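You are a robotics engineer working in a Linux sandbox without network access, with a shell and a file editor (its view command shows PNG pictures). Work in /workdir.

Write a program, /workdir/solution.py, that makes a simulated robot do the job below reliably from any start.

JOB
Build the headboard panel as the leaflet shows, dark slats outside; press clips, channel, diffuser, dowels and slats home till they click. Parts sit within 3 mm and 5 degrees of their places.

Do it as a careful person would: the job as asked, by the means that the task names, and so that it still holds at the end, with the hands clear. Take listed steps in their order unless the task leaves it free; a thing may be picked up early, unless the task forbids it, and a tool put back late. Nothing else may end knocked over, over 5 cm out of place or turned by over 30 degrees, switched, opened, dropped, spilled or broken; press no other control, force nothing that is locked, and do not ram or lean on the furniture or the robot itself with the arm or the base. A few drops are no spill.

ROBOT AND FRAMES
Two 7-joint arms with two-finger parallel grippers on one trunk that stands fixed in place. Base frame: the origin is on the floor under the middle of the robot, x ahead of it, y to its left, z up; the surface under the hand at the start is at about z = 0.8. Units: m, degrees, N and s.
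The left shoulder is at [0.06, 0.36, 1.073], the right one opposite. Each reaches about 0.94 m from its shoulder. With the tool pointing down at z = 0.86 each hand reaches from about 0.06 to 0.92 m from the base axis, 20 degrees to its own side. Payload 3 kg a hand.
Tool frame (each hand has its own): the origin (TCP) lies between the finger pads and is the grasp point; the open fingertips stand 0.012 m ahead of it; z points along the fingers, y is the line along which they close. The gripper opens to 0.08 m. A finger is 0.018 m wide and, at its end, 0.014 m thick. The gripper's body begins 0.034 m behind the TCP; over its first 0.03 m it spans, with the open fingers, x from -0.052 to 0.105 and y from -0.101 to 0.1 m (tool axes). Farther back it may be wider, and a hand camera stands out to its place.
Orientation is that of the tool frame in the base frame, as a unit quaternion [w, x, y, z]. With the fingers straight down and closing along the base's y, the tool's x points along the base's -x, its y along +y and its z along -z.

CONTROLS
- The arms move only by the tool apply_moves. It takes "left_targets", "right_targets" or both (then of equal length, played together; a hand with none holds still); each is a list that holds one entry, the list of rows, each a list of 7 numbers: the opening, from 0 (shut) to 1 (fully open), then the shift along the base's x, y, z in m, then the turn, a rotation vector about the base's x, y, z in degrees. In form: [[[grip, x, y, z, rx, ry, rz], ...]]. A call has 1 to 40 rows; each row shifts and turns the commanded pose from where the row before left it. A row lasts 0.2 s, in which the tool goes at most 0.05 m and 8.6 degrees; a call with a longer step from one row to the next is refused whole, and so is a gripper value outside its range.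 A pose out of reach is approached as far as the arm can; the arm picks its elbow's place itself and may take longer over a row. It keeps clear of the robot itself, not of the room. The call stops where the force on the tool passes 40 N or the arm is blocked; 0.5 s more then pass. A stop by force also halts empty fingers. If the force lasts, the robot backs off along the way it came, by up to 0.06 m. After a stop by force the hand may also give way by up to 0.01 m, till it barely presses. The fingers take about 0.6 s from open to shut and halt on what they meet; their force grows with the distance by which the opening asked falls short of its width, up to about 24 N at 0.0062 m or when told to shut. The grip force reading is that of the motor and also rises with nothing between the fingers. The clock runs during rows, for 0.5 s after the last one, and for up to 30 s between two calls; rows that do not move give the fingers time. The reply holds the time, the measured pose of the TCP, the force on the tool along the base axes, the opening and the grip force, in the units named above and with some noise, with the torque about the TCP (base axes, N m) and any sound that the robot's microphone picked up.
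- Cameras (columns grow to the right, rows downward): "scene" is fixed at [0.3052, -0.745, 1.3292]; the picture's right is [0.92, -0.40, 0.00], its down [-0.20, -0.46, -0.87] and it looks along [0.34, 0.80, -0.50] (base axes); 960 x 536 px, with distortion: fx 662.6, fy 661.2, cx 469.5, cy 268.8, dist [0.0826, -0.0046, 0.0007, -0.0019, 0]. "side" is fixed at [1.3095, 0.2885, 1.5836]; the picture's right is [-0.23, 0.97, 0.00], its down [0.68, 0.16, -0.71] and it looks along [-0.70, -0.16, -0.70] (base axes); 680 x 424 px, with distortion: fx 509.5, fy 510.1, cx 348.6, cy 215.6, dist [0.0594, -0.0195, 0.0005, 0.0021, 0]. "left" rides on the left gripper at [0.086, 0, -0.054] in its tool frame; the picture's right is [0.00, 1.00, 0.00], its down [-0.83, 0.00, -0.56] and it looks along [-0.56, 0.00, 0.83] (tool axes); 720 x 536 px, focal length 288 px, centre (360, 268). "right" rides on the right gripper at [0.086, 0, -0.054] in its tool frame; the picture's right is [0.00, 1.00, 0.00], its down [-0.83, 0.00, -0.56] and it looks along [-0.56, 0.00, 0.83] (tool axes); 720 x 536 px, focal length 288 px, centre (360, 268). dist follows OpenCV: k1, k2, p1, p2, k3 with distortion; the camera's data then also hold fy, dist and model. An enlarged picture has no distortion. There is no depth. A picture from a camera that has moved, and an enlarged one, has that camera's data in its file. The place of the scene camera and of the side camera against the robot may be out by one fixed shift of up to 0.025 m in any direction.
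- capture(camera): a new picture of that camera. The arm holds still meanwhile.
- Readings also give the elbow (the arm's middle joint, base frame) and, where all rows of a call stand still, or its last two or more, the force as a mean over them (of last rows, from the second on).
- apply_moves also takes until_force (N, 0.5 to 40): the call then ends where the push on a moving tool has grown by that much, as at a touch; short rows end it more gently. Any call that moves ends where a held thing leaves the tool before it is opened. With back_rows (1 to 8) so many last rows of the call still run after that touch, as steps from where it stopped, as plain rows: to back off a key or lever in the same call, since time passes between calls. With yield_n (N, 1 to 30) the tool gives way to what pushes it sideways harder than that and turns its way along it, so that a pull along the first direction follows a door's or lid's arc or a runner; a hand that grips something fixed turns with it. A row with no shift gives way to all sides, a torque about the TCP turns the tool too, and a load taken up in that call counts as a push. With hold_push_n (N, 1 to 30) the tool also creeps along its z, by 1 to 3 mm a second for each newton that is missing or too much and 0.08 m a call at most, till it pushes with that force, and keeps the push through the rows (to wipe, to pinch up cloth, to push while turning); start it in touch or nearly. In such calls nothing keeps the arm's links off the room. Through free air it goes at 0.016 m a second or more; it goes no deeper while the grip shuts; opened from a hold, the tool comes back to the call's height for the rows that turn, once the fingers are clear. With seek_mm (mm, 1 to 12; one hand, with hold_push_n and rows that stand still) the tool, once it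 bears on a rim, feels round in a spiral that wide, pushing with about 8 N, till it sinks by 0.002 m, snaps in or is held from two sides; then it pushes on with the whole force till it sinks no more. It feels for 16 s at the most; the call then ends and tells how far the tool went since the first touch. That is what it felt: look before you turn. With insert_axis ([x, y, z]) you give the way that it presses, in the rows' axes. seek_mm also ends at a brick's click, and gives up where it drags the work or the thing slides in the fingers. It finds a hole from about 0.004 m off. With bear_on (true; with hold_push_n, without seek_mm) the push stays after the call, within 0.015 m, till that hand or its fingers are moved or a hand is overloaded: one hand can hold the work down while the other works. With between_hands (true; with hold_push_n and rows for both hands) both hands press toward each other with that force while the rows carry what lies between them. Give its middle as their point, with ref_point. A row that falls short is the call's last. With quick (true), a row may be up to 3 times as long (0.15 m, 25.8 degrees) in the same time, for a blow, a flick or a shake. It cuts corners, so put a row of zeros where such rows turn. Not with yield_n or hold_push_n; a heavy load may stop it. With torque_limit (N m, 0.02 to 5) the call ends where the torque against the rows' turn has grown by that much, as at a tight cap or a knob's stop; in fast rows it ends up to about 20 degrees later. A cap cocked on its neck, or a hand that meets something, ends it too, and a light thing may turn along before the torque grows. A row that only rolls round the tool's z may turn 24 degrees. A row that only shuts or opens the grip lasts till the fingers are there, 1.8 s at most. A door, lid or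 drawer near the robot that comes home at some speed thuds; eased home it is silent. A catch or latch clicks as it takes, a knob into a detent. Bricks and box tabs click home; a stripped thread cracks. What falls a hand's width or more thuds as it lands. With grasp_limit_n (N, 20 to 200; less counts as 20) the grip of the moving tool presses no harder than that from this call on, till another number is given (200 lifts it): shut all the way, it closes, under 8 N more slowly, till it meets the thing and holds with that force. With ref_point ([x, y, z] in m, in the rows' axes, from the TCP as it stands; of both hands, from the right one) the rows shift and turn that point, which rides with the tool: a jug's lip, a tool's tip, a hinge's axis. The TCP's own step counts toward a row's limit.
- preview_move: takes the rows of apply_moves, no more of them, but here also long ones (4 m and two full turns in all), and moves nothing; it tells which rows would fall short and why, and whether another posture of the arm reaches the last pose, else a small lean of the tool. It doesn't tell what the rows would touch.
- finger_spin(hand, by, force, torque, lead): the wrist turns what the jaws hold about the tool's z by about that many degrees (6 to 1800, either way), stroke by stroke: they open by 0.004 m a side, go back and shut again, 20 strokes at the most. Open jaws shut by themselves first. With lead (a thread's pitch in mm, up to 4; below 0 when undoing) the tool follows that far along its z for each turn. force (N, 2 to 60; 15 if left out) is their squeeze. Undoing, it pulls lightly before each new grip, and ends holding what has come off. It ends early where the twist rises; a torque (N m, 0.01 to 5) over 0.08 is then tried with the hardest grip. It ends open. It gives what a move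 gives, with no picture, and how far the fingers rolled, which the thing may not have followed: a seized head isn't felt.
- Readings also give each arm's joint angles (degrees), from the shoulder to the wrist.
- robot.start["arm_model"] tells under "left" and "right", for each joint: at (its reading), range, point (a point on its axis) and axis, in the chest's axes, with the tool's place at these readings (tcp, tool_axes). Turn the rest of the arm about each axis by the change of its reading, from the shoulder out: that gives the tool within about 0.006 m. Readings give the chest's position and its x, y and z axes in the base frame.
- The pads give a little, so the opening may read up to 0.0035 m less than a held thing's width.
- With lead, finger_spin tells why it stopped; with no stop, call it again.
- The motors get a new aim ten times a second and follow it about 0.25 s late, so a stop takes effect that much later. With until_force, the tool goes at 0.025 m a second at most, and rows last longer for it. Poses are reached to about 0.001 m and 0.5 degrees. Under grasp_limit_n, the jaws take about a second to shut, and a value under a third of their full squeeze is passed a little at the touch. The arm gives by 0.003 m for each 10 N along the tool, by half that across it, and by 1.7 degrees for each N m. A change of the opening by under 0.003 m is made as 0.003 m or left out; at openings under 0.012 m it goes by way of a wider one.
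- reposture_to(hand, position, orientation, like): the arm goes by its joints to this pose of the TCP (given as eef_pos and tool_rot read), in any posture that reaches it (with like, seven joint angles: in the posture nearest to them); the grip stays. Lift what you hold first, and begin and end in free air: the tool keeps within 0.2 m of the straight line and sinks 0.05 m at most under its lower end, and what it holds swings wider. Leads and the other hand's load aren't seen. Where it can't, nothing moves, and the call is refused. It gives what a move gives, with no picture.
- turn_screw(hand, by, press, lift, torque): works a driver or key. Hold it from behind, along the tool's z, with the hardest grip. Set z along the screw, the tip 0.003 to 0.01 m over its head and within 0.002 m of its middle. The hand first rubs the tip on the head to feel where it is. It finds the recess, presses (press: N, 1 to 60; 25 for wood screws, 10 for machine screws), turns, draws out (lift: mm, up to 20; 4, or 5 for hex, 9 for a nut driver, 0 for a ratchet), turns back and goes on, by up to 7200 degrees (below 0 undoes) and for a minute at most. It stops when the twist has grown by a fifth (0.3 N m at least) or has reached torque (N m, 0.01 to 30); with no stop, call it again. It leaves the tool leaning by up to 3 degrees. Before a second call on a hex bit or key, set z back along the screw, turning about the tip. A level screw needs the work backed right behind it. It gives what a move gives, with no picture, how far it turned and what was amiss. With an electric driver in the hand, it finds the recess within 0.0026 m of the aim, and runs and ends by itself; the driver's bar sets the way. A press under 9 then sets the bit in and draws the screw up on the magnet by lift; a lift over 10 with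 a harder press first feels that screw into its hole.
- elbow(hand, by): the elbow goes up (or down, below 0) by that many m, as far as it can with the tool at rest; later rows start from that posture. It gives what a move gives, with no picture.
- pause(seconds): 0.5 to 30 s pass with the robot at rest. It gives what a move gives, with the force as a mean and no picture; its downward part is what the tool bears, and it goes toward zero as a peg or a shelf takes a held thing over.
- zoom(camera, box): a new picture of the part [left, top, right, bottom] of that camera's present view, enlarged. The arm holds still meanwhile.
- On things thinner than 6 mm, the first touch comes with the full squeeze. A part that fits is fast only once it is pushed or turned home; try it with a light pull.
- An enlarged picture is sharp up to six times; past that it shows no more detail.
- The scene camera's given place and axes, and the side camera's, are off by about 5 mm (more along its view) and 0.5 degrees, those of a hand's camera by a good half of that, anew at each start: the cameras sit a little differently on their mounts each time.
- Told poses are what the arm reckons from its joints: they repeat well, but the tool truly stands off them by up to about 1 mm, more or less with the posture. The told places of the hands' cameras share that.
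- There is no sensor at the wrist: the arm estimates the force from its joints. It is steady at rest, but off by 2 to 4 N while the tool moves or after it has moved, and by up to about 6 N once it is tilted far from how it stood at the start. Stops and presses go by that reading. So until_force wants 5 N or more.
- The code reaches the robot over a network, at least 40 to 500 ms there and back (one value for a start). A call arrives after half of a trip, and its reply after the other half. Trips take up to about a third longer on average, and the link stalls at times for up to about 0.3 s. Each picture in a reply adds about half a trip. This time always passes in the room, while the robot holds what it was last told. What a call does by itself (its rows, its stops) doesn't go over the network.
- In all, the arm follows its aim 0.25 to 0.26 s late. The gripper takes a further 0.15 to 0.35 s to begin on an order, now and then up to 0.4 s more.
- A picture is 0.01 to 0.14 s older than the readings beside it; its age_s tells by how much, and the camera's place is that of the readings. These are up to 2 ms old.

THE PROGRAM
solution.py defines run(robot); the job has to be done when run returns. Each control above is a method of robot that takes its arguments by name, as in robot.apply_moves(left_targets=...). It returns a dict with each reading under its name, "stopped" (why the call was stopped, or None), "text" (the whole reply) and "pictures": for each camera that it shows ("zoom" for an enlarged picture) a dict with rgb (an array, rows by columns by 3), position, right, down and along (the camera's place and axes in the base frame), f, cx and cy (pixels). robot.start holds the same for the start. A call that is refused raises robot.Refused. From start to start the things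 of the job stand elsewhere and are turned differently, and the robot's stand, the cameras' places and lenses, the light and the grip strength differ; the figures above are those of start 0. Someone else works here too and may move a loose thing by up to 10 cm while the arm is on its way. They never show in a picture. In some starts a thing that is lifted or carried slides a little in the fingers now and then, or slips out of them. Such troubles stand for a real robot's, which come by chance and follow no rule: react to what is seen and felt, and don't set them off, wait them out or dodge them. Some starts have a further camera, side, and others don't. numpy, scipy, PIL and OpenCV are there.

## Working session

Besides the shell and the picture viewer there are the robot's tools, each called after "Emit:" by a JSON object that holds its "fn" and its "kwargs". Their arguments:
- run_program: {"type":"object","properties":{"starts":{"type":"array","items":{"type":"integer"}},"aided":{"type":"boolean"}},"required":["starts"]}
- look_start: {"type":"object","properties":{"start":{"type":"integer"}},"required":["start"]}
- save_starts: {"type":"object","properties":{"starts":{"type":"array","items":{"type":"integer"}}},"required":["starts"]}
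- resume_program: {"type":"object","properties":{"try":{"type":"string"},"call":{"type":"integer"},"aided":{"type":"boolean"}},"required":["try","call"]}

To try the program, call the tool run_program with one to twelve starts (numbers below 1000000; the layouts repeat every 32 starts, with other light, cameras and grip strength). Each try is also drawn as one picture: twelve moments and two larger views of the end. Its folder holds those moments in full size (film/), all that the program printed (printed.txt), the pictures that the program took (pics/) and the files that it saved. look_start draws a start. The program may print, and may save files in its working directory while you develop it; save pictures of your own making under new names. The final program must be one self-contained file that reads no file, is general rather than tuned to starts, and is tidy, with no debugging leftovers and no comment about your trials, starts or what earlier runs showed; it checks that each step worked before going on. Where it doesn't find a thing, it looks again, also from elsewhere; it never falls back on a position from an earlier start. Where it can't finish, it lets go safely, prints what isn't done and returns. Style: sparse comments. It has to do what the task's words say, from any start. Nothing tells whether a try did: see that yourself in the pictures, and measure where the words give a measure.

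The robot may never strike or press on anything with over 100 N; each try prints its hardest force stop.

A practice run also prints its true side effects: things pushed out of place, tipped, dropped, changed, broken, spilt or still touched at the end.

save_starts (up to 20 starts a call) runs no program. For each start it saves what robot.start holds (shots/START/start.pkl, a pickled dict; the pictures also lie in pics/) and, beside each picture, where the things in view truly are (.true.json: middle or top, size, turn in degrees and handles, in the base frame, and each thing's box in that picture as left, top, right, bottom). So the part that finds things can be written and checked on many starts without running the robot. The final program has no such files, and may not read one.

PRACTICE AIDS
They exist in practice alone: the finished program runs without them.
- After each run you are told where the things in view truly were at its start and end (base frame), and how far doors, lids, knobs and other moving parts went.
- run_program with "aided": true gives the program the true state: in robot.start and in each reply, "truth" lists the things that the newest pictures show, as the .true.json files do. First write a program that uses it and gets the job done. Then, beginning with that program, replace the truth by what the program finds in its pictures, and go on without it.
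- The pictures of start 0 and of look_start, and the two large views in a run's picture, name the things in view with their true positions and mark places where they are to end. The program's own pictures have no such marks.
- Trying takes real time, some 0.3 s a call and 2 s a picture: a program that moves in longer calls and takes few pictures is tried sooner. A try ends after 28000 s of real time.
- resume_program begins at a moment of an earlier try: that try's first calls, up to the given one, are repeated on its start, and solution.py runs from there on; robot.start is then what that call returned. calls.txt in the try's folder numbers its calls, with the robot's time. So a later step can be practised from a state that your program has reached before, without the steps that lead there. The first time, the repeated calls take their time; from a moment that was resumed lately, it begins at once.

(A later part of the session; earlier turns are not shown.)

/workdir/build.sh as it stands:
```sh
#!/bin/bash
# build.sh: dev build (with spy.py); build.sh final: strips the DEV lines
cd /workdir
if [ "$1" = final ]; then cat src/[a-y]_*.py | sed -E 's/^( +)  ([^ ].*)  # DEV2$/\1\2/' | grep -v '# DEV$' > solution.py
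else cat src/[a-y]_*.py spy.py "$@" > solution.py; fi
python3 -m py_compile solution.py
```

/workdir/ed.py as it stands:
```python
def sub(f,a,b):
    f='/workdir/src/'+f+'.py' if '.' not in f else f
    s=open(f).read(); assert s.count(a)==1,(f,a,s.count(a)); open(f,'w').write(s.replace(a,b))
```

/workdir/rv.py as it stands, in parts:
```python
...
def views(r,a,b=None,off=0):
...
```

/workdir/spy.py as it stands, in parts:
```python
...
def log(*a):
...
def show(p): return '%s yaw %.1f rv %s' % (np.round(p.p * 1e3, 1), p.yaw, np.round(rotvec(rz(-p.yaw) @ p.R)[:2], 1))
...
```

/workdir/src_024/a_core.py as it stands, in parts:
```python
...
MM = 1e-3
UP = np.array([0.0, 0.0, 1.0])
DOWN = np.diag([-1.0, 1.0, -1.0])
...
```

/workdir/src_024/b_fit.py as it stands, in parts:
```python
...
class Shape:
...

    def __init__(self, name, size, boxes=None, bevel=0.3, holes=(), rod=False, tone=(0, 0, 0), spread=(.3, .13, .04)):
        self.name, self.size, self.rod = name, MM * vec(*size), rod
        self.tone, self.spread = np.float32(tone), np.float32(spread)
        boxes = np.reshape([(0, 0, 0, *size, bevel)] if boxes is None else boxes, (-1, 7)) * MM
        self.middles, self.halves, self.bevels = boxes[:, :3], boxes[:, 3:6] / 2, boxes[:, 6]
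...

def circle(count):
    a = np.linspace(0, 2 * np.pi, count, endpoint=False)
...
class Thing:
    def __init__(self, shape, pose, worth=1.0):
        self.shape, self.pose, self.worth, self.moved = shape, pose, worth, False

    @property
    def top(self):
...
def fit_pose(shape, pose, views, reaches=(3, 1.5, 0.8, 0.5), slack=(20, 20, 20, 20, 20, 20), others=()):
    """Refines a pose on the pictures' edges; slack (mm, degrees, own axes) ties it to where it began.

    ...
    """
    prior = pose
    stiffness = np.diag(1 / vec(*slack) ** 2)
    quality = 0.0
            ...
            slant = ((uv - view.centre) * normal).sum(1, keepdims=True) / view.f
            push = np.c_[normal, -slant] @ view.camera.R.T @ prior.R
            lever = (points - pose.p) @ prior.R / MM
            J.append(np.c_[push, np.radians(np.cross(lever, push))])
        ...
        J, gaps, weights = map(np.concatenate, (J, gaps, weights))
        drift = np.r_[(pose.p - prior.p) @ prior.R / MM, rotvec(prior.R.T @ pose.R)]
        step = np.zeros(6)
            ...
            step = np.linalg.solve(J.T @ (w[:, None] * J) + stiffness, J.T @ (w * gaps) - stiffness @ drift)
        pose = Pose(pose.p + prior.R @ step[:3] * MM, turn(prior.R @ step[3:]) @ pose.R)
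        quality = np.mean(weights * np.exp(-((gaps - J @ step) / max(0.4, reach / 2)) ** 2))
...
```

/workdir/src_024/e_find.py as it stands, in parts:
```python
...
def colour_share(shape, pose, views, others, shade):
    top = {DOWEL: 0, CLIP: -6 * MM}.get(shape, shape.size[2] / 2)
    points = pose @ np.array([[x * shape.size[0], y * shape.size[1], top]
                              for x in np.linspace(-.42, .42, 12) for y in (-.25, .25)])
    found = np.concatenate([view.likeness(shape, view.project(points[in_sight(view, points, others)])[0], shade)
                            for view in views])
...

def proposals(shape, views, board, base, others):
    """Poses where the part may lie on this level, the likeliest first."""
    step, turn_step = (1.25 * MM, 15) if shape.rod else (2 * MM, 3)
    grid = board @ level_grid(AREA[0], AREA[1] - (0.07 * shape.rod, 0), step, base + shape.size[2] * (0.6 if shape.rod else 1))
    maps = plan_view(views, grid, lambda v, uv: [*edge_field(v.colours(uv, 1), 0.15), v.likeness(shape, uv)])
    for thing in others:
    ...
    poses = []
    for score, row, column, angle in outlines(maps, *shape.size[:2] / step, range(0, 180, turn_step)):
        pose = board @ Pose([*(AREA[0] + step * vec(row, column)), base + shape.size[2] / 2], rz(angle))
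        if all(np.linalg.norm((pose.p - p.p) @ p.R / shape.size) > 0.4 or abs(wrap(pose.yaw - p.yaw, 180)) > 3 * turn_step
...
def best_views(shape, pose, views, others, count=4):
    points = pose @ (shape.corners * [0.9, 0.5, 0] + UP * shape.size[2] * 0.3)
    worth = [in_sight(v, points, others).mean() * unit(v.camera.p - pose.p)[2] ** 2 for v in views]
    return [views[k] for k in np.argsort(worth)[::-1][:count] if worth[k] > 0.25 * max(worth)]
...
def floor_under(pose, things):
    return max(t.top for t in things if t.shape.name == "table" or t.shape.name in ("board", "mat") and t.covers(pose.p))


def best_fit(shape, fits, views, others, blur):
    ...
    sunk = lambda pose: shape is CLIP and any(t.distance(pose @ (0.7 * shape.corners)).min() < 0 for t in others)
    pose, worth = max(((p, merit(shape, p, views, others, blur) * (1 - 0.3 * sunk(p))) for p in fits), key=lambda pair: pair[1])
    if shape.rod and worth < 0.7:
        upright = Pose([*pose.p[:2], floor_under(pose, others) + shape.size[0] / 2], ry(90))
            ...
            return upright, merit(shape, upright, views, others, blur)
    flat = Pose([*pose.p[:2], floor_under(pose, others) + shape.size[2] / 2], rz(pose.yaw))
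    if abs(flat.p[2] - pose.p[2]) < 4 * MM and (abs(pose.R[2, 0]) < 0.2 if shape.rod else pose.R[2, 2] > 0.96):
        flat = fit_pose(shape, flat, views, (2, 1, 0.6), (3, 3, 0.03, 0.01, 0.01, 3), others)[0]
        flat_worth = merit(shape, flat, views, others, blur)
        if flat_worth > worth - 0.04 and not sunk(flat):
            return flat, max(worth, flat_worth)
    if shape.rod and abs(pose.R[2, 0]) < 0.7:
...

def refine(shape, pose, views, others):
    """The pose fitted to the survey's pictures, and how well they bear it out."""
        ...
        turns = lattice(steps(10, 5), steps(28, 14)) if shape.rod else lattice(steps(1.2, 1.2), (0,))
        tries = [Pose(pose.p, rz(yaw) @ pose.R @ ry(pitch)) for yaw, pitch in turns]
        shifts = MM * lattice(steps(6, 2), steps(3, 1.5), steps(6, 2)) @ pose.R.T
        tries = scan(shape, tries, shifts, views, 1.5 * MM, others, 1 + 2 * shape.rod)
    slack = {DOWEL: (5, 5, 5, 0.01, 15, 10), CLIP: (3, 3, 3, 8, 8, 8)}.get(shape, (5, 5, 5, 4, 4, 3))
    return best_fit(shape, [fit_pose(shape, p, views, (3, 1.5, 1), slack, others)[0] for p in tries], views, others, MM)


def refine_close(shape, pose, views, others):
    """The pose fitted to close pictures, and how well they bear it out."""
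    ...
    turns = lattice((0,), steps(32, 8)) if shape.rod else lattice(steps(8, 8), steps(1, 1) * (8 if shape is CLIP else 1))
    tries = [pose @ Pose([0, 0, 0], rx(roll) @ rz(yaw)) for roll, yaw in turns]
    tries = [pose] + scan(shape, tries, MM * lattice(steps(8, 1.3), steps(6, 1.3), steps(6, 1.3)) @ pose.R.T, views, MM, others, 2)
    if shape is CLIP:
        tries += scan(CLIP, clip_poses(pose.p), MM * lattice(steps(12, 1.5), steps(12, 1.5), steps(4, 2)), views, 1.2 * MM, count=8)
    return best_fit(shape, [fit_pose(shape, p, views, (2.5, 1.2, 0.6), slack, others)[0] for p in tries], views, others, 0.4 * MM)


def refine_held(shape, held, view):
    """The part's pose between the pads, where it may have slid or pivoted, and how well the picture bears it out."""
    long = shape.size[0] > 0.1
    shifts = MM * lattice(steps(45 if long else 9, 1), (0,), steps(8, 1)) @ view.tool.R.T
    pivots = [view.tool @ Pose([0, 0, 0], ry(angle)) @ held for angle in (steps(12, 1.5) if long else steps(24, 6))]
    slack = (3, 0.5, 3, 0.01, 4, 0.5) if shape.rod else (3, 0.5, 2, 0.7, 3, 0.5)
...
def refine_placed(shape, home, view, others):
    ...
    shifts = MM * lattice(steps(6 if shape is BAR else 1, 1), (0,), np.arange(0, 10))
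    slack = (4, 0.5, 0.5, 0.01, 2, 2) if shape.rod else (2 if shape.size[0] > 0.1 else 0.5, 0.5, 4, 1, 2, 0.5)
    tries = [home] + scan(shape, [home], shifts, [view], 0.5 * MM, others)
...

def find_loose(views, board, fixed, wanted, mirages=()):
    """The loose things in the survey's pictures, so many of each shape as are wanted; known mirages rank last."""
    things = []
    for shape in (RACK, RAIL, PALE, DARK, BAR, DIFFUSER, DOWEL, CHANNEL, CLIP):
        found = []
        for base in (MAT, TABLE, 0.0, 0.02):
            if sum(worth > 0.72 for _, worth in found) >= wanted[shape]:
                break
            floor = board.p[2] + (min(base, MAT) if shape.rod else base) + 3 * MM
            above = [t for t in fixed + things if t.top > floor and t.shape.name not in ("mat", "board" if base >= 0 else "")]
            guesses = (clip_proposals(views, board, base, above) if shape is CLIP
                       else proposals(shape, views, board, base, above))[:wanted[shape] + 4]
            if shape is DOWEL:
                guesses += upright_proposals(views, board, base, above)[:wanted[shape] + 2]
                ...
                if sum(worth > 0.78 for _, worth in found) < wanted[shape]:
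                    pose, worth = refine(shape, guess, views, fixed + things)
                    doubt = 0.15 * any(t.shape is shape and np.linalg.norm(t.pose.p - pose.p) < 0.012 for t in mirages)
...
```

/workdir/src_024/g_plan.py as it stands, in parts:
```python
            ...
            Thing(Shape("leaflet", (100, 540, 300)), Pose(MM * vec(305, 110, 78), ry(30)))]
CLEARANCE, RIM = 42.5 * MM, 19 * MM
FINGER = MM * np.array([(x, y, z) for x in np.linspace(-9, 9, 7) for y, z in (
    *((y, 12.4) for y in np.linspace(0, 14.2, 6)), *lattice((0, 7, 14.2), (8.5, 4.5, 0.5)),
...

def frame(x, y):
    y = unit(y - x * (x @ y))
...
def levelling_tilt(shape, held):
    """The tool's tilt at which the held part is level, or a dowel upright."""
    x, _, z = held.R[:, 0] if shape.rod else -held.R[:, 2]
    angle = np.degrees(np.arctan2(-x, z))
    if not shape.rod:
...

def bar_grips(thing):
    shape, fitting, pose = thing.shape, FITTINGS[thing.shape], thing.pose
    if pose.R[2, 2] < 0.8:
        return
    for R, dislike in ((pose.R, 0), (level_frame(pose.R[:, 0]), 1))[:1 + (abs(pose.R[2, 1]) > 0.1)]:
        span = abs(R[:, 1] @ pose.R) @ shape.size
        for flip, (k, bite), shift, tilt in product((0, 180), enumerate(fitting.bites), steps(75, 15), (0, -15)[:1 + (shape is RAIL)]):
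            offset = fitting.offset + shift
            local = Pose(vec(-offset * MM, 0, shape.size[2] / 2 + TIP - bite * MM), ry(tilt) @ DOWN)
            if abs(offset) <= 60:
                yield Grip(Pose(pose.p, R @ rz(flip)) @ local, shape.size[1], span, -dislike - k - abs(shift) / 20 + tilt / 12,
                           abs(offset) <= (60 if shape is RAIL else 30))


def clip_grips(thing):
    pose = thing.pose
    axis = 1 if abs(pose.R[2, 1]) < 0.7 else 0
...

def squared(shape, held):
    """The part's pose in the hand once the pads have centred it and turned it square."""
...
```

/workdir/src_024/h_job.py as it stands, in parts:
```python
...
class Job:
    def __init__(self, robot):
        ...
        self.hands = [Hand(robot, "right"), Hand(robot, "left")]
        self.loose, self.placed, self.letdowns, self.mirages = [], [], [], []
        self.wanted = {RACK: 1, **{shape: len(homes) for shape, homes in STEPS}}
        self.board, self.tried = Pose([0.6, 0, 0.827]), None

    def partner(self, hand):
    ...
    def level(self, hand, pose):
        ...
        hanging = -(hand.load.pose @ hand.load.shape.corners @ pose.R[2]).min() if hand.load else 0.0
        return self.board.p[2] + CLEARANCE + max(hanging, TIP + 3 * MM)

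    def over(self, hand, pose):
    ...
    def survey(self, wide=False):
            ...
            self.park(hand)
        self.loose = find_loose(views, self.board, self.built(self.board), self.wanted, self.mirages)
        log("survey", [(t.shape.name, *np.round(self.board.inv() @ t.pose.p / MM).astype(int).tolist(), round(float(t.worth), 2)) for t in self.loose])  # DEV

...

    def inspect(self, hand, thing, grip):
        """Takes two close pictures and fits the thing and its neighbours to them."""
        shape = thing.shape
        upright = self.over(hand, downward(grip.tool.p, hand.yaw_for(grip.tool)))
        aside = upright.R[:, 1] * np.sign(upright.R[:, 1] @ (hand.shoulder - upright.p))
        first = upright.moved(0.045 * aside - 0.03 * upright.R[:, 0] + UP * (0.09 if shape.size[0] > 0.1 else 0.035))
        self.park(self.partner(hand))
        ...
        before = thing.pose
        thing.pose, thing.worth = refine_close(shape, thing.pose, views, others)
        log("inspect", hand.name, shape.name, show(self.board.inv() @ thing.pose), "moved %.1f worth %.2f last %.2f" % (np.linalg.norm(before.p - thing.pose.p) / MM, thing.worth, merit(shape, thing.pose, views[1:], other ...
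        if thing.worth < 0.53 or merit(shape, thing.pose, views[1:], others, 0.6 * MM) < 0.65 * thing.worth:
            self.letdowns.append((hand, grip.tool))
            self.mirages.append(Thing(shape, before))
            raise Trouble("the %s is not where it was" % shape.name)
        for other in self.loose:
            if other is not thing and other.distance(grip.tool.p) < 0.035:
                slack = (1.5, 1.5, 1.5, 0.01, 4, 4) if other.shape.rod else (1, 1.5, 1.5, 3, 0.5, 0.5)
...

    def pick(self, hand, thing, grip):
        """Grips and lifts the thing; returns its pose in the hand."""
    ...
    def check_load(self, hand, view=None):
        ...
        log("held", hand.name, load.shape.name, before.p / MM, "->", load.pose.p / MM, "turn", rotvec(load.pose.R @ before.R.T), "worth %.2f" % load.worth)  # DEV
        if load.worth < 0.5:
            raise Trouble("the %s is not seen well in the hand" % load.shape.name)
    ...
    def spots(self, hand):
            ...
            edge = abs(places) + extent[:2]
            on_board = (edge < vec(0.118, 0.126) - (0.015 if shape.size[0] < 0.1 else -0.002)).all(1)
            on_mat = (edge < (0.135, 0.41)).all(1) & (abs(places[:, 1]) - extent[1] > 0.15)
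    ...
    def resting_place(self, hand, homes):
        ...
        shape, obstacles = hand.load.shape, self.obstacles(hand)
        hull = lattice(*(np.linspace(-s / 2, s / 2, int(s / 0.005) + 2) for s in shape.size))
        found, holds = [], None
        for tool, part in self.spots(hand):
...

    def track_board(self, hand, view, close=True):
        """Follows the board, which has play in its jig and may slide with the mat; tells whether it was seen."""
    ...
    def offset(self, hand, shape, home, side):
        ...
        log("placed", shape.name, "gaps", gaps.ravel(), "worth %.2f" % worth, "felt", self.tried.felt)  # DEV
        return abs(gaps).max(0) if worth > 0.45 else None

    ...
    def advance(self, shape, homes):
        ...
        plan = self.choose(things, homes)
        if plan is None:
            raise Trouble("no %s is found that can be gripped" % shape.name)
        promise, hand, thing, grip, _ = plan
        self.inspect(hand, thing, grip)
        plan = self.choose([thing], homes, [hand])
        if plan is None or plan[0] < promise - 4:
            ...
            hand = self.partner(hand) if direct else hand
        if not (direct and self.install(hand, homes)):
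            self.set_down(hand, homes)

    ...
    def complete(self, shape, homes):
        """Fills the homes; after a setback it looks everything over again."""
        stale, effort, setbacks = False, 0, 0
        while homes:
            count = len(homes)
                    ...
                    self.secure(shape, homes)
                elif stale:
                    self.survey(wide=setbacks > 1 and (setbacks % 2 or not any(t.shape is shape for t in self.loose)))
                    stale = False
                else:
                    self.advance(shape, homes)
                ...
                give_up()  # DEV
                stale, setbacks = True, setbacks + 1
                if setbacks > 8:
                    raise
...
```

```bash
cd /workdir && cat > /tmp/e1.py <<'EOF'
from ed import sub
sub('b_fit','''    def __init__(self, name, size, boxes=None, bevel=0.3, holes=(), rod=False, tone=(0, 0, 0), spread=(.3, .13, .04)):
        self.name, self.size, self.rod = name, MM * vec(*size), rod
''','''    def __init__(self, name, size, boxes=None, bevel=0.3, holes=(), rod=False, tone=(0, 0, 0), spread=(.3, .13, .04)):
        self.name, self.size, self.rod = name, MM * vec(*size), rod
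        self.long, self.reversible = size[0] > 100, boxes is None
''')
sub('b_fit','''def circle(count):''','''def as_it_lies(shape, pose):
    """The frame and size of a part, a long one's turned about its length so that z is up."""
    quarter = rx(-90 * round(np.degrees(np.arctan2(*pose.R[2, 1:])) / 90) * shape.long)
    return Pose(pose.p, pose.R @ quarter), abs(shape.size @ quarter)


def is_upright(shape, pose):
    return pose.R[2, 2] > 0.9 or shape.reversible and pose.R[2, 2] < -0.9


def circle(count):''')
sub('b_fit','''slack (mm, degrees, own axes) ties it''','''slack (mm, degrees; axes as it lies) ties it''')
sub('b_fit','''    prior = pose
''','''    prior, axes = pose, as_it_lies(shape, pose)[0].R
''')
sub('b_fit','''@ view.camera.R.T @ prior.R
            lever = (points - pose.p) @ prior.R / MM''','''@ view.camera.R.T @ axes
            lever = (points - pose.p) @ axes / MM''')
sub('b_fit','''np.r_[(pose.p - prior.p) @ prior.R / MM, rotvec(prior.R.T @ pose.R)]''','''np.r_[(pose.p - prior.p) @ axes / MM, rotvec(pose.R @ prior.R.T) @ axes]''')
sub('b_fit','''Pose(pose.p + prior.R @ step[:3] * MM, turn(prior.R @ step[3:]) @ pose.R)''','''Pose(pose.p + axes @ step[:3] * MM, turn(axes @ step[3:]) @ pose.R)''')

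sub('e_find','''    top = {DOWEL: 0, CLIP: -6 * MM}.get(shape, shape.size[2] / 2)
    points = pose @ np.array([[x * shape.size[0], y * shape.size[1], top]
                              for x in np.linspace(-.42, .42, 12) for y in (-.25, .25)])
''','''    pose, size = as_it_lies(shape, pose)
    top = {DOWEL: 0, CLIP: -6 * MM}.get(shape, size[2] / 2)
    points = pose @ np.array([[x * size[0], y * size[1], top] for x in np.linspace(-.42, .42, 12) for y in (-.25, .25)])
''')
sub('e_find','''def proposals(shape, views, board, base, others):
    """Poses where the part may lie on this level, the likeliest first."""
    step, turn_step = (1.25 * MM, 15) if shape.rod else (2 * MM, 3)
    grid = board @ level_grid(AREA[0], AREA[1] - (0.07 * shape.rod, 0), step, base + shape.size[2] * (0.6 if shape.rod else 1))
''','''def proposals(shape, views, board, base, others, roll=0):
    """Poses where the part may lie on this level, the likeliest first."""
    step, turn_step = (1.25 * MM, 15) if shape.rod else (2 * MM, 3)
    size = abs(rx(roll) @ shape.size)
    grid = board @ level_grid(AREA[0], AREA[1] - (0.07 * shape.rod, 0), step, base + size[2] * (0.6 if shape.rod else 1))
''')
sub('e_find','''outlines(maps, *shape.size[:2] / step,''','''outlines(maps, *size[:2] / step,''')
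sub('e_find','''base + shape.size[2] / 2], rz(angle))''','''base + size[2] / 2], rz(angle) @ rx(roll))''')
sub('e_find','''    points = pose @ (shape.corners * [0.9, 0.5, 0] + UP * shape.size[2] * 0.3)
''','''    points = as_it_lies(shape, pose)[0] @ (shape.corners * [0.9, 0.5, 0] + UP * shape.size[2] * 0.3)
''')
sub('e_find','''    return max(t.top for t in things if t.shape.name == "table" or t.shape.name in ("board", "mat") and t.covers(pose.p))
''','''    return max(t.top for t in things if t.shape.name == "table" or t.covers(pose.p) and (
        t.shape.name in ("board", "mat") or t.shape.long and t.top < pose.p[2] - 2 * MM))
''')
sub('e_find','''    pose, worth = max(((p, merit(shape, p, views, others, blur) * (1 - 0.3 * sunk(p))) for p in fits), key=lambda pair: pair[1])
''','''    trust = lambda pose: 0.7 if sunk(pose) else 0.93 if shape.long and pose.R[2, 2] < 0.9 else 1
    pose, worth = max(((p, merit(shape, p, views, others, blur) * trust(p)) for p in fits), key=lambda pair: pair[1])
''')
sub('e_find','''    flat = Pose([*pose.p[:2], floor_under(pose, others) + shape.size[2] / 2], rz(pose.yaw))
    if abs(flat.p[2] - pose.p[2]) < 4 * MM and (abs(pose.R[2, 0]) < 0.2 if shape.rod else pose.R[2, 2] > 0.96):
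        flat = fit_pose(shape, flat, views, (2, 1, 0.6), (3, 3, 0.03, 0.01, 0.01, 3), others)[0]
        flat_worth = merit(shape, flat, views, others, blur)
        if flat_worth > worth - 0.04 and not sunk(flat):
''','''    lying, size = as_it_lies(shape, pose)
    flat = Pose([*pose.p[:2], floor_under(pose, others) + size[2] / 2], rz(pose.yaw) @ lying.R.T @ pose.R)
    if abs(flat.p[2] - pose.p[2]) < 4 * MM and (abs(pose.R[2, 0]) < 0.2 if shape.rod else lying.R[2, 2] > 0.96):
        flat = fit_pose(shape, flat, views, (2, 1, 0.6), (3, 3, 0.03, 0.01, 0.01, 3), others)[0]
        flat_worth = merit(shape, flat, views, others, blur) * trust(flat)
        if flat_worth > worth - 0.04:
''')
sub('e_find','''def refine(shape, pose, views, others):''','''def rolled_fits(shape, pose, views, others, blur):
    """Fits for a long part that may have rolled over or may lean on something."""
    base = level_frame(pose.R[:, 0])
    poses = [Pose(pose.p, base @ rx(roll)) for roll in range(-45, 135 if shape.reversible else 315, 15)]
    tries = scan(shape, poses, MM * lattice((0,), steps(9, 1.5), steps(12, 1.5)) @ base.T, views, blur, others, 6)
    return [fit_pose(shape, p, views, (2.5, 1.2, 0.8), (5, 4, 4, 5, 3, 2), others)[0] for p in tries]


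def refine(shape, pose, views, others, tumbled=False):''')
sub('e_find','''        tries = [Pose(pose.p, rz(yaw) @ pose.R @ ry(pitch)) for yaw, pitch in turns]
        shifts = MM * lattice(steps(6, 2), steps(3, 1.5), steps(6, 2)) @ pose.R.T
''','''        tries = [Pose(pose.p, rz(yaw) @ pose.R @ ry(pitch)) for yaw, pitch in turns]
        shifts = MM * lattice(steps(6, 2), steps(3, 1.5), steps(6, 2)) @ as_it_lies(shape, pose)[0].R.T
''')
sub('e_find','''    return best_fit(shape, [fit_pose(shape, p, views, (3, 1.5, 1), slack, others)[0] for p in tries], views, others, MM)


def refine_close(shape, pose, views, others):''','''    fits = [fit_pose(shape, p, views, (3, 1.5, 1), slack, others)[0] for p in tries]
    if tumbled and merit(shape, fits[0], views, others, MM) > 0.25:
        fits += rolled_fits(shape, fits[0], views, others, 1.2 * MM)
    return best_fit(shape, fits, views, others, MM)


def refine_close(shape, pose, views, others, tumbled=False):''')
sub('e_find','''    tries = [pose @ Pose([0, 0, 0], rx(roll) @ rz(yaw)) for roll, yaw in turns]
    tries = [pose] + scan(shape, tries, MM * lattice(steps(8, 1.3), steps(6, 1.3), steps(6, 1.3)) @ pose.R.T, views, MM, others, 2)
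''','''    axes = as_it_lies(shape, pose)[0].R
    tries = [Pose(pose.p, axes @ rx(roll) @ rz(yaw) @ axes.T @ pose.R) for roll, yaw in turns]
    tries = [pose] + scan(shape, tries, MM * lattice(steps(8, 1.3), steps(6, 1.3), steps(6, 1.3)) @ axes.T, views, MM, others, 2)
''')
sub('e_find','''    return best_fit(shape, [fit_pose(shape, p, views, (2.5, 1.2, 0.6), slack, others)[0] for p in tries], views, others, 0.4 * MM)
''','''    fits = [fit_pose(shape, p, views, (2.5, 1.2, 0.6), slack, others)[0] for p in tries]
    if tumbled:
        fits += rolled_fits(shape, fits[1], views, others, 0.8 * MM)
    return best_fit(shape, fits, views, others, 0.4 * MM)
''')
sub('e_find','''    long = shape.size[0] > 0.1
    shifts = MM * lattice(steps(45 if long else 9, 1)''','''    shifts = MM * lattice(steps(45 if shape.long else 9, 1)''')
sub('e_find','''(steps(12, 1.5) if long else''','''(steps(12, 1.5) if shape.long else''')
sub('e_find','''(2 if shape.size[0] > 0.1 else 0.5,''','''(2 if shape.long else 0.5,''')
sub('e_find','''def find_loose(views, board, fixed, wanted, mirages=()):
    """The loose things in the survey's pictures, so many of each shape as are wanted; known mirages rank last."""
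    things = []
    for shape in (RACK, RAIL, PALE, DARK, BAR, DIFFUSER, DOWEL, CHANNEL, CLIP):
        found = []
        for base in (MAT, TABLE, 0.0, 0.02):
            if sum(worth > 0.72 for _, worth in found) >= wanted[shape]:
                break
            floor = board.p[2] + (min(base, MAT) if shape.rod else base) + 3 * MM
            above = [t for t in fixed + things if t.top > floor and t.shape.name not in ("mat", "board" if base >= 0 else "")]
            guesses = (clip_proposals(views, board, base, above) if shape is CLIP
                       else proposals(shape, views, board, base, above))[:wanted[shape] + 4]
''','''def find_loose(views, board, fixed, wanted, mirages=(), upset=None):
    """The loose things in the survey's pictures, so many of each shape as are wanted; known mirages rank last.

    Things of the upset shape may lie any way up, or on top of others.
    """
    things = []
    for shape in (RACK, RAIL, PALE, DARK, BAR, DIFFUSER, DOWEL, CHANNEL, CLIP):
        found, tumbled = [], shape is upset and shape.long
        levels = [(base, min(base, MAT) if shape.rod else base, 0) for base in (MAT, TABLE, 0.0, 0.02)]
        if shape is upset:
            levels += [(base, base, 90) for base in (MAT, 0.0, TABLE)] if tumbled else [(z * MM, z * MM, 0) for z in (-8, 2, 20, 29)]
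        for base, floor, roll in levels:
            if sum(worth > 0.72 for _, worth in found) >= wanted[shape]:
                break
            above = [t for t in fixed + things if t.top > board.p[2] + floor + 3 * MM
                     and t.shape.name not in ("mat", "board" if base >= 0 else "")]
            guesses = (clip_proposals(views, board, base, above) if shape is CLIP
                       else proposals(shape, views, board, base, above, roll))[:wanted[shape] + 4]
''')
sub('e_find','''refine(shape, guess, views, fixed + things)''','''refine(shape, guess, views, fixed + things, tumbled)''')
EOF
python3 /tmp/e1.py && sed -i 's/shape\.size\[0\] > 0\.1/shape.long/; s/shape\.size\[0\] < 0\.1/not shape.long/' src/h_job.py && grep -n "\.long" src/h_job.py && cat ev.py treg.py
```

```text
127:        first = upright.moved(0.045 * aside - 0.03 * upright.R[:, 0] + UP * (0.09 if shape.long else 0.035))
155:            entry = tool.moved(-tool.R[:, 2] * (0.02 if shape.long else 0.014))
209:            on_board = (edge < vec(0.118, 0.126) - (0.015 if not shape.long else -0.002)).all(1)
341:            self.check_load(hand, view if load.shape.long else None)
405:        yaw = hand.yaw if abs(wrap(hand.yaw - home.yaw, 180)) < 20 or not shape.long else home.yaw
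import sys,re,glob
for d in sorted(glob.glob('/workdir/runs/%s*'%sys.argv[1])):
    print('==',d.split('/')[-1]); out=[]; last=None
    for l in open(d+'/log.txt'):
        c=l[:5].strip(); t=l[5:].strip()
        if t.startswith('DROP'): out.append('\n  %s DROP %s:'%(c,t[5:].split(' row')[0]))
        elif t.startswith('TROUBLE'):
            t=t[8:]
            k=[v for a,v in (('slipped','slip'),('left the tool','SLIP'),('not where','notwhere'),('can be gripped','nogrip'),('not right','badgrip'),('in the way of the fingers','fingers'),('in the way','inway'),('not seen well','unseen'),('does not sit','notsit'),('come along','stuck'),('falls short','short'),('stopped','STOP')) if a in t]
            out.append(' %s:%s'%(c,k[0] if k else t[:30]))
        elif t.startswith('FAILED'): out.append(' '+t+'\n ')
        elif t.startswith('--- advance'):
            k=t[12:].split(' cpu')[0]
            if k!=last and out and not out[-1].startswith(' ok') and 'FAILED' not in out[-1]: out.append(' ok@%s'%c)
            last=k
    print(''.join(out))
# first survey of each run against the truth
from rv import *
import time
SH={'rail':RAIL,'bar':BAR,'light':CHANNEL,'diffuser':DIFFUSER,'dowel':DOWEL,'pale':PALE,'clip':CLIP}
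for r in sys.argv[1:]:
    s=int(r.split('start')[1]); call=min(int(f[-8:-4]) for f in glob.glob(r+'/state_*.pkl')); job=offjob(r,call)
    V=[getview(r,d) for d in [d for d in metas(r) if d['call']<=call][-12:]]
    for v in V: v.neutral=[h for h in job.hands if h.name==v.d['hand']][0].neutral
    t=time.time(); L=find_loose(V,job.board,job.built(job.board),job.wanted); line=''
    for sh,n in job.wanted.items():
        g=[x for x in L if x.shape is sh]
        line+='%s %.2f%s '%(sh.name[:4],min([x.worth for x in g]+[1]),'' if len(g)==n else '(N%d)'%len(g))
    for x in truth(s%32):
        sh=SH[[k for k in SH if k in x['name'].split()][0]]; p=vec(*x['centre'])
        e=min([np.linalg.norm(y.pose.p-p) for y in L if y.shape is sh]+[1])
        if e>.005: line+='ERR %s %.0f at %s '%(sh.name,e*1e3,np.round((p-job.board.p)*1e3))
    print(r[5:],line,'%.0fs'%(time.time()-t),flush=True)
```

```bash
cd /workdir && cat > /tmp/e2.py <<'EOF'
from ed import sub
sub('b_fit','''def is_upright(shape, pose):
    return pose.R[2, 2] > 0.9 or shape.reversible and pose.R[2, 2] < -0.9


''','')
sub('g_plan','''CLEARANCE, RIM = 42.5 * MM, 19 * MM
''','''BRINK = Thing(Shape("brink", (200, 2400, 200)), Pose(MM * vec(-280, 0, 0)))
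CLEARANCE, RIM, HANDS_APART = 42.5 * MM, 19 * MM, 0.12
''')
sub('g_plan','''def frame(x, y):''','''def block(size, step):
    """Points that fill a box of this size."""
    return lattice(*(np.linspace(-s / 2, s / 2, int(s / step) + 2) for s in size))


def frame(x, y):''')
sub('g_plan','''    x, _, z = held.R[:, 0] if shape.rod else -held.R[:, 2]
''','''    if shape.long:
        return np.degrees(np.arctan(held.R[2, 0] / held.R[0, 0]))
    x, _, z = held.R[:, 0] if shape.rod else -held.R[:, 2]
''')
s=open('src/g_plan.py').read()
a=s.index('def bar_grips'); b=s.index('def clip_grips')
s=s[:a]+'''def bar_grips(thing):
    """Grips across a long part; one that is the wrong way up is best held toward an end, to be passed on."""
    shape, fitting = thing.shape, FITTINGS[thing.shape]
    pose, size = as_it_lies(shape, thing.pose)
    upright, width = thing.pose.R[2, 2] > 0.85, size[1] if pose.R[2, 2] > 0.85 else None
    bites = fitting.bites if upright else min(size[2] / MM - 1.5, 17) * vec(1, 0.7, 0.45)
    for R, dislike in ((pose.R, 0), (level_frame(pose.R[:, 0]), 1))[:1 + (abs(pose.R[2, 1]) > 0.1)]:
        span = abs(R[:, 1] @ pose.R) @ size
        for flip, (k, bite), offset, tilt in product((0, 180), enumerate(bites), steps(60, 15), (0, -15)[:1 + (shape is RAIL)]):
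            local = Pose(vec(-offset * MM, 0, size[2] / 2 + TIP - bite * MM), ry(tilt) @ DOWN)
            awkward = abs(offset - fitting.offset) / 20 if upright or not width else (60 - offset) / 30 + 4 * (offset < 45)
            yield Grip(Pose(pose.p, R @ rz(flip)) @ local, width, span, tilt / 12 - dislike - k - awkward,
                       upright and abs(offset) <= (60 if shape is RAIL else 30))


'''+s[b:]
a=s.index('def squared')
s=s[:a]+'''def touches(thing):
    """Tool poses that rest the shut fingertips on top of the thing, with how far each is off its middle."""
    shape, yaw = thing.shape, thing.pose.yaw
    skin = thing.pose @ np.concatenate([middle + block(2 * half, 2 * MM) for middle, half in zip(shape.middles, shape.halves)])
    skin = skin[thing.distance(skin) < 0.3 * MM]
    for quarter, along, across in product(range(0, 360, 90), steps(0.3, 0.15), steps(18, 3) * MM):
        tool = downward(thing.pose.p + rz(yaw) @ vec(along * max(shape.size[0], 0.05), across, 0), yaw + quarter)
        under = abs(tool.inv() @ skin)[:, :2]
        top, inner_top = (skin[(under < MM * (vec(9, 14) - inset)).all(1), 2].max(initial=0) for inset in (0, 2.9))
        if inner_top > max(top - 0.7 * MM, thing.pose.p[2]):
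            yield abs(along) + abs(across) / 0.03, Pose([*tool.p[:2], top + TIP], tool.R)


def slides(thing, obstacles):
    """Level shifts that take the thing along a free way."""
    skin = thing.pose @ block(thing.shape.size, 5 * MM) + 3 * MM * UP
    least = min(room(skin, obstacles), MM) - MM
    for angle in range(0, 360, 30):
        way = rz(thing.pose.yaw + angle)[:, 0] * MM
        free = 5 * np.cumprod(room(skin + np.arange(5, 95, 5)[:, None, None] * way, obstacles) > least).sum()
        yield from (length * way for length in (10, 15, 25, 40, 60, 90) if length <= free)


def freedom(thing, obstacles):
    """How easily the fingers get round the thing, from 0 to 3."""
    free = leeway(np.array([g.tool @ fingers(g.span + 6 * MM) for g in all_grips(thing)]), obstacles) > 2 * MM
    return free.mean() + free.all(1).mean() + free.all(1).any()


'''+s[a:]
open('src/g_plan.py','w').write(s)

sub('b_fit','''worth, False
''','''worth, False
        self.inspected = False
''')
sub('h_job','''        self.loose, self.placed, self.letdowns, self.mirages = [], [], [], []
''','''        self.loose, self.placed, self.letdowns, self.mirages, self.slid = [], [], [], [], []
''')
sub('h_job','''        self.board, self.tried = Pose([0.6, 0, 0.827]), None
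''','''        self.board, self.tried, self.upset, self.stale = Pose([0.6, 0, 0.827]), None, None, False
''')
sub('h_job','''        return self.board.p[2] + CLEARANCE + max(hanging, TIP + 3 * MM)
''','''        return max([self.board.p[2] + CLEARANCE] + [t.top + 0.01 for t in self.loose]) + max(hanging, TIP + 3 * MM)
''')
sub('h_job','''self.wanted, self.mirages)
''','''self.wanted, self.mirages, self.upset)
        self.stale = False
''')
sub('h_job','''    def inspect(self, hand, thing, grip):
        """Takes two close pictures and fits the thing and its neighbours to them."""
        shape = thing.shape
        upright = self.over(hand, downward(grip.tool.p, hand.yaw_for(grip.tool)))
''','''    def inspect(self, hand, thing, tool):
        """Takes two close pictures and fits the thing and its neighbours to them."""
        shape = thing.shape
        upright = self.over(hand, downward(tool.p, hand.yaw_for(tool)))
''')
sub('h_job','''refine_close(shape, thing.pose, views, others)
''','''refine_close(shape, thing.pose, views, others, shape.long and shape is self.upset)
        thing.inspected = True
''')
sub('h_job','''        if thing.worth < 0.53 or merit(shape, thing.pose, views[1:], others, 0.6 * MM) < 0.65 * thing.worth:
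            self.letdowns.append((hand, grip.tool))
''','''        least = 0.63 if shape.long and shape is not self.upset else 0.53
        if thing.worth < least or merit(shape, thing.pose, views[1:], others, 0.6 * MM) < 0.65 * thing.worth:
            self.letdowns.append((hand, tool))
''')
sub('h_job','''other.distance(grip.tool.p) < 0.035''','''other.distance(tool.p) < 0.035''')
sub('h_job','''        self.inspect(hand, thing, grip)
''','''        self.inspect(hand, thing, grip.tool)
''')
sub('h_job','''    def pick(self, hand, thing, grip):''','''    def ways_to_slide(self, thing):
        """Slides of the thing or of a neighbour, each with what it is worth."""
        obstacles = self.obstacles(self.hands[0], thing)
        before, outline = freedom(thing, obstacles), thing.pose @ block(thing.shape.size, 5 * MM)
        for mover in [thing] + [t for t in obstacles if t in self.loose and t.shape is not RACK and t.distance(outline).min() < 0.018]:
            rest = [t for t in obstacles + [thing] if t is not mover]
            for shift in slides(mover, rest + [Thing(BRINK.shape, self.board @ BRINK.pose)]):
                moved, way = Thing(mover.shape, mover.pose.moved(shift)), unit(shift)
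                after = freedom(moved, rest) if mover is thing else freedom(thing, [t for t in rest if t is not thing] + [moved])
                fall = floor_under(mover.pose, rest) - floor_under(moved.pose, rest)
                rolling = mover.shape.rod * (1 - abs(way @ mover.pose.R[:, 0]))
                repeats = sum(np.linalg.norm(p - mover.pose.p) < 0.012 and w @ way > 0.8 for p, w in self.slid)
                yield after - before - 4 * np.linalg.norm(shift) - 25 * fall - 0.5 * rolling - repeats, mover, shift

    def choose_slide(self, things):
        """The best slide that a hand can make: its worth, the hand, what it moves, the tool's first pose and the shift."""
        best, holds = (-2.5, None, None, None, None), {}
        for worth, mover, shift in sorted((way for t in things for way in self.ways_to_slide(t)), key=lambda way: -way[0]):
            if worth < best[0]:
                break
            obstacles = self.obstacles(self.hands[0], mover)
            clear = lambda tool, path: (leeway(tool @ fingers(0).reshape(-1, 3) + path[:, None], obstacles).min() > 1.2 * MM
                                        and room(tool @ GRIPPER_BODY + path[:, None], obstacles).min() > 4 * MM)
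            if mover not in holds:
                holds[mover] = [(off, tool) for off, tool in touches(mover) if clear(tool, np.zeros((1, 3)))]
            for (off, tool), hand in product(holds[mover], self.hands):
                score = worth - off - abs(wrap(tool.yaw - 180)) / 900 - max(hand.stretch(tool) - 0.55, 0)
                if score > best[0] and hand.reaches(tool, 0.71) and hand.reaches(tool.moved(shift), 0.71):
                    if clear(tool, np.linspace(0, 1, 12)[:, None] * shift):
                        best = (score, hand, mover, tool, shift)
        return best

    def slide(self, hand, thing, tool, shift):
        """Drags a thing along with the shut fingertips on its top."""
        log("slide", hand.name, thing.shape.name, show(self.board.inv() @ thing.pose), "by", shift @ self.board.R / MM, "at", thing.pose.inv() @ tool.p / MM)  # DEV
        self.slid.append((thing.pose.p, unit(shift)))
        self.letdowns = [(h, t) for h, t in self.letdowns if thing.distance(t.p) > 0.04]
        self.park(self.partner(hand))
        hand.grip, self.stale = 0.0, True
        hand.go(self.over(hand, hand.aim), self.over(hand, tool))
        if hand.creep(tool.moved(UP * 5 * MM)):
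            hand.settle(tool.moved(UP * 5 * MM), 0.4)
            hand.feel(tool.moved(-UP * 3 * MM), 1.5 * MM, 5)
        log("   touch", (hand.pose.p - tool.p) / MM, hand.force)  # DEV
        if hand.pose.p[2] < tool.p[2] + 3 * MM:
            count = int(np.linalg.norm(shift) / (4 * MM))
            hand.push(6, np.pad(np.tile(shift / count, (count, 1)), ((2, 1), (0, 3))))
            log("   slid", (hand.pose.p - tool.p) / MM, hand.force)  # DEV
            hand.ease()
        hand.go(self.over(hand, hand.aim), step=0.015)

    def pick(self, hand, thing, grip):''')
sub('h_job','''        if load.worth < 0.5:''','''        if load.worth < (0.58 if load.shape.long else 0.5):''')
sub('h_job','''        hull = lattice(*(np.linspace(-s / 2, s / 2, int(s / 0.005) + 2) for s in shape.size))
''','''        hull = block(shape.size, 5 * MM)
''')
sub('h_job','''    def track_board(self''','''    def roll_over(self, giver):
        """Passes a long part to the other hand, which takes it by its other faces and so turns it a quarter round."""
        taker, load, side = self.partner(giver), giver.load, giver.side
        meeting = vec(min(self.board.p[0], 0.56), self.board.p[1] / 2, self.board.p[2] + 0.115)
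        offer, wait = (downward(meeting + [0, s * y, 0], -90 * s) for s, y in ((side, HANDS_APART / 2), (-side, 0.2)))
        self.carry(giver, self.over(giver, giver.aim), offer)
        self.check_load(giver)
        lean = max((45, -45), key=lambda angle: (ry(angle) @ offer.R @ load.pose.R)[2, 2])
        self.carry(giver, Pose(offer.p, ry(lean) @ offer.R))
        part = taker.board @ giver.board.inv() @ giver.pose @ load.pose
        R = np.round((ry(-lean) @ wait.R).T @ part.R)
        _, width, height = abs(R) @ load.shape.size
        held = Pose([-HANDS_APART - load.pose.p[0], 0, TIP + height / 2 - min(height - 2.5 * MM, 15 * MM)], R)
        goal = part @ held.inv()
        back = goal.moved(-goal.R[:, 2] * 0.05)
        taker.grip = (width + 0.016) / 0.08
        taker.go(Pose(wait.p + UP * 0.04, wait.R), back.moved([0, -side * 0.06, 0]), back)
        if not taker.creep(goal):
            raise Trouble("the hands are in each other's way")
        taker.set_opening(0)
        log("roll", giver.name, lean, "width %.1f of %.1f" % (taker.width / MM, width / MM), "off", (taker.pose.p - goal.p) @ goal.R / MM, "F", taker.force)  # DEV
        if not -4 * MM < taker.width - width < 2.5 * MM:
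            taker.set_opening(0.08)
            raise Trouble("the %s was not taken over" % load.shape.name)
        taker.load, giver.load = Thing(load.shape, held), None
        giver.set_opening(giver.width + 0.016)
        back = giver.aim.moved(-giver.aim.R[:, 2] * 0.05)
        giver.go(back, back.moved([0, side * 0.08, 0]), Pose(offer.p + [0, side * 0.14, 0.04], offer.R), step=0.03)
        self.park(giver)
        self.carry(taker, Pose(taker.aim.p, wait.R))
        return taker

    def track_board(self''')
sub('h_job','''if worth > 0.45 else None''','''if worth > (0.6 if shape.long else 0.5) else None''')
sub('h_job','''        if plan is None:
            raise Trouble("no %s is found that can be gripped" % shape.name)
        promise, hand, thing, grip, _ = plan
''','''        if plan is None or sum(plan[2].distance(tool.p) < 0.02 for _, tool in self.letdowns) > 1:
            worth, hand, thing, tool, shift = self.choose_slide([plan[2]] if plan else things)
            if hand and (plan is None or worth > 0):
                return self.slide(hand, thing, tool, shift) if thing.inspected else self.inspect(hand, thing, tool)
        if plan is None:
            raise Trouble("no %s is found that can be gripped" % shape.name)
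        promise, hand, thing, grip, _ = plan
''')
sub('h_job','''        if not (direct and self.install(hand, homes)):
''','''        while shape.long and grip.width and hand.load.pose.R[2, 2] > -0.7 and hand.load.pose.p[0] < -38 * MM:
            hand = self.roll_over(hand)
        if not (direct and self.install(hand, homes)):
''')
sub('h_job','''        stale, effort, setbacks = False, 0, 0
''','''        effort, setbacks, self.letdowns = 0, 0, []
''')
sub('h_job','''                elif stale:
''','''                elif self.stale:
''')
sub('h_job','''                    stale = False
''','')
sub('h_job','''                stale, setbacks = True, setbacks + 1
''','''                self.stale, self.upset, setbacks = True, shape, setbacks + 1
''')
EOF
python3 /tmp/e2.py && ./build.sh && cat lay.py && python3 ev.py 025
```

```text
from rv import *
def draw(things,mark=(),lo=(-170,100),hi=(220,520),k=1.0):
    im=np.full((int((hi[0]-lo[0])*k),int((hi[1]-lo[1])*k),3),255,np.uint8)
    px=lambda P:np.int32(np.c_[hi[1]-P[:,1]*1e3,hi[0]-P[:,0]*1e3]*k*16)
    for t in things:
        if t.shape.name=='table': continue
        H=cv2.convexHull(px(t.pose@t.shape.corners))
        c={'mat':(200,220,200),'dowel':(220,120,0),'rack':(0,0,255),'board':(160,160,160),'jig':(0,0,0)}.get(t.shape.name,(120,80,40))
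        if t in mark: c=(255,0,0)
        if t.shape.name in('mat','dowel','board'): cv2.fillConvexPoly(im,H,c,cv2.LINE_AA,4)
        else: cv2.polylines(im,[H],True,c,1,cv2.LINE_AA,4)
    for t in things:
        if t.shape is DOWEL: cv2.putText(im,'%.0f'%(t.pose.p[2]*1e3)+('' if abs(t.pose.R[2,0])<.05 else '/%.0f'%np.degrees(np.arcsin(abs(t.pose.R[2,0])))),tuple((px(t.pose.p[None])[0]//16+[8,0]).tolist()),0,.35,(0,0,0))
    return im
if __name__=='__main__':
    ims=[]
    for s in map(int,sys.argv[1:]):
        C=pickle.load(open(sorted(glob.glob('/workdir/runs/*_start%d'%s))[0]+'/calib.pkl','rb'))
        job=Job(FakeRobot()); job.board=Pose(*C[0][2:])
        for h in job.hands: h.board=job.board
        L=[Thing(NAMES[n],Pose(p,R)) for n,p,R in pickle.load(open('/tmp/all%d.pkl'%s,'rb'))]
        job.loose=[Thing(t.shape,job.board@t.pose) for t in L]
        bad=[l for l,t in zip(L,job.loose) if t.shape is DOWEL and not any(job.options(h,t,STEPS[5][1]) for h in job.hands)]
        im=draw([FIXTURES[1],FIXTURES[0]]+FIXTURES[2:]+L,bad); cv2.putText(im,'%d %.2f %.2f'%(s,*job.board.p[:2]),(5,15),0,.5,(0,0,0)); ims.append(im)
    save(ims,4,'m.png',420)
== 025_start161

  84 DROP rail: 86:slip
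  128 DROP rail: 130:slip 244:unseen 307:unseen 428:notwhere 484:unseen 630:unseen 756:notwhere 802:unseen FAILED rail
 
  857 DROP clip: 859:slip ok@921
  931 DROP channel: 933:slip 1103:fingers 1218:badgrip 1272:badgrip 1382:fingers 1508:notwhere 1546:notwhere 1598:fingers 1636:notwhere FAILED channel
  1769:notwhere 1809:fingers ok@1898
  1912 DROP dowel: 1914:slip 1956:fingers ok@2049 2057:fingers ok@2158 2232:fingers 2272:fingers 2313:fingers 2367:badgrip 2420:notwhere FAILED dowel
 
== 025_start163

  112 DROP rail: 114:slip 151:notwhere 188:notwhere 239:notwhere 276:notwhere 330:badgrip 368:notwhere 419:notwhere 456:notwhere FAILED rail
  498:notwhere 532:nogrip 577:nogrip 621:nogrip 666:nogrip 711:nogrip 755:nogrip 799:nogrip 845:nogrip FAILED clip
 
  859 DROP dowel: 861:slip ok@942
  1128 DROP dowel: 1130:slip ok@1235
  1332 DROP dowel: 1334:slip ok@1424
  1541 DROP pale slat: 1543:slip ok@1603
  1614 DROP dark slat: 1616:slip ok@1673
  1685 DROP dark slat: 1687:slip
== 025_start164

  84 DROP rail: 86:slip
  129 DROP rail: 131:slip ok@192
  229 DROP clip: 231:slip ok@295
  351 DROP channel: 353:slip ok@416
  426 DROP diode bar: 428:slip 470:badgrip ok@524
  535 DROP diffuser: 537:slip ok@605
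  614 DROP dowel: 616:slip
  677 DROP dowel: 679:slip
  743 DROP dowel: 745:slip ok@840 1043:SLIP ok@1126 1204:notwhere 1241:nogrip 1278:nogrip 1327:nogrip 1360:nogrip 1408:nogrip FAILED dowel
 
== 025_start168

  84 DROP rail: 86:slip ok@147
  185 DROP rail: 187:slip 214:notsit 264:notwhere ok@481
  492 DROP clip: 494:slip ok@555
  594 DROP channel: 596:slip 629:nogrip 665:notwhere 711:nogrip 744:nogrip 788:nogrip 825:notwhere 870:nogrip 907:notwhere FAILED channel
 
  922 DROP dowel: 924:slip
  968 DROP dowel: 970:slip 1010:fingers ok@1115
  1258 DROP dowel: 1260:slip 1269:notsit ok@1340 1423:SLIP ok@1511 1759:notsit 1870:notsit 1970:notsit 2027:stuck 2083:stuck 2139:stuck 2198:SLIP 2254:stuck 2359:notsit FAILED pale slat
 
  2378 DROP dark slat: 2380:slip
  2423 DROP dark slat: 2425:slip ok@2528 2528:nogrip 2591:notwhere 2628:notwhere 2673:nogrip 2719:nogrip 2763:nogrip 2807:nogrip 2852:nogrip FAILED dark slat
 
== 025_start169

  84 DROP rail: 86:slip 119:nogrip 152:nogrip 197:nogrip 229:nogrip 274:nogrip 306:nogrip 351:nogrip 384:nogrip FAILED rail
 
  515 DROP diffuser: 517:slip 526:notsit 571:nogrip 615:nogrip 648:nogrip 693:nogrip 725:nogrip 769:nogrip 803:nogrip FAILED diffuser
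 
  817 DROP dowel: 819:slip 865:it found no way there; nothing ok@958
  969 DROP dowel: 971:slip
  1014 DROP dowel: 1016:slip ok@1101 1436:notwhere 1481:badgrip 1530:badgrip 1583:nogrip 1624:notwhere 1674:nogrip FAILED dowel
 
== 025_start173

  111 DROP rail: 113:slip
  156 DROP rail: 158:slip ok@234
  329 DROP diode bar: 331:slip 364:nogrip 397:nogrip 442:nogrip 474:nogrip 518:nogrip 552:nogrip 596:nogrip 628:nogrip FAILED diode bar
 
  742 DROP dowel: 744:slip
  788 DROP dowel: 790:slip ok@893
  1169 DROP dowel: 1171:slip ok@1253 1253:nogrip 1286:nogrip 1318:nogrip 1362:nogrip 1394:nogrip 1438:nogrip 1471:nogrip FAILED dowel
 
== 025_start174

  84 DROP rail: 86:slip 141:SLIP 150:notsit
  205 DROP rail: 207:slip ok@266 266:nogrip 299:nogrip 332:nogrip 376:nogrip 409:nogrip 454:nogrip FAILED rail
 
  466 DROP clip: 468:slip ok@525
  615 DROP diffuser: 617:slip ok@691
  817 DROP dowel: 819:slip ok@907 1003:SLIP ok@1075
  1085 DROP dowel: 1087:slip 1130:SLIP ok@1216
  1308 DROP dowel: 1310:slip ok@1400
  1412 DROP pale slat: 1414:slip
  1457 DROP pale slat: 1459:slip 1511:fingers 1566:fingers 1606:fingers 1659:fingers 1699:fingers 1755:fingers 1795:fingers FAILED pale slat
  1808:fingers
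  1851 DROP dark slat: 1853:slip 1894:fingers 1946:fingers 1987:fingers 2040:fingers 2081:fingers 2133:fingers 2175:fingers FAILED dark slat
 
== 025_start175

  113 DROP rail: 115:slip
  174 DROP rail: 176:slip ok@247 253:notwhere
  296 DROP clip: 298:slip ok@358 358:nogrip 391:nogrip 423:nogrip 469:nogrip 501:nogrip 545:nogrip 578:nogrip 623:nogrip FAILED clip
  703:SLIP ok@796 917:SLIP
  983 DROP dowel: 985:slip 994:notsit ok@1075 1205:nogrip 1238:nogrip 1270:nogrip 1314:nogrip 1346:nogrip 1390:nogrip FAILED dowel
 
```

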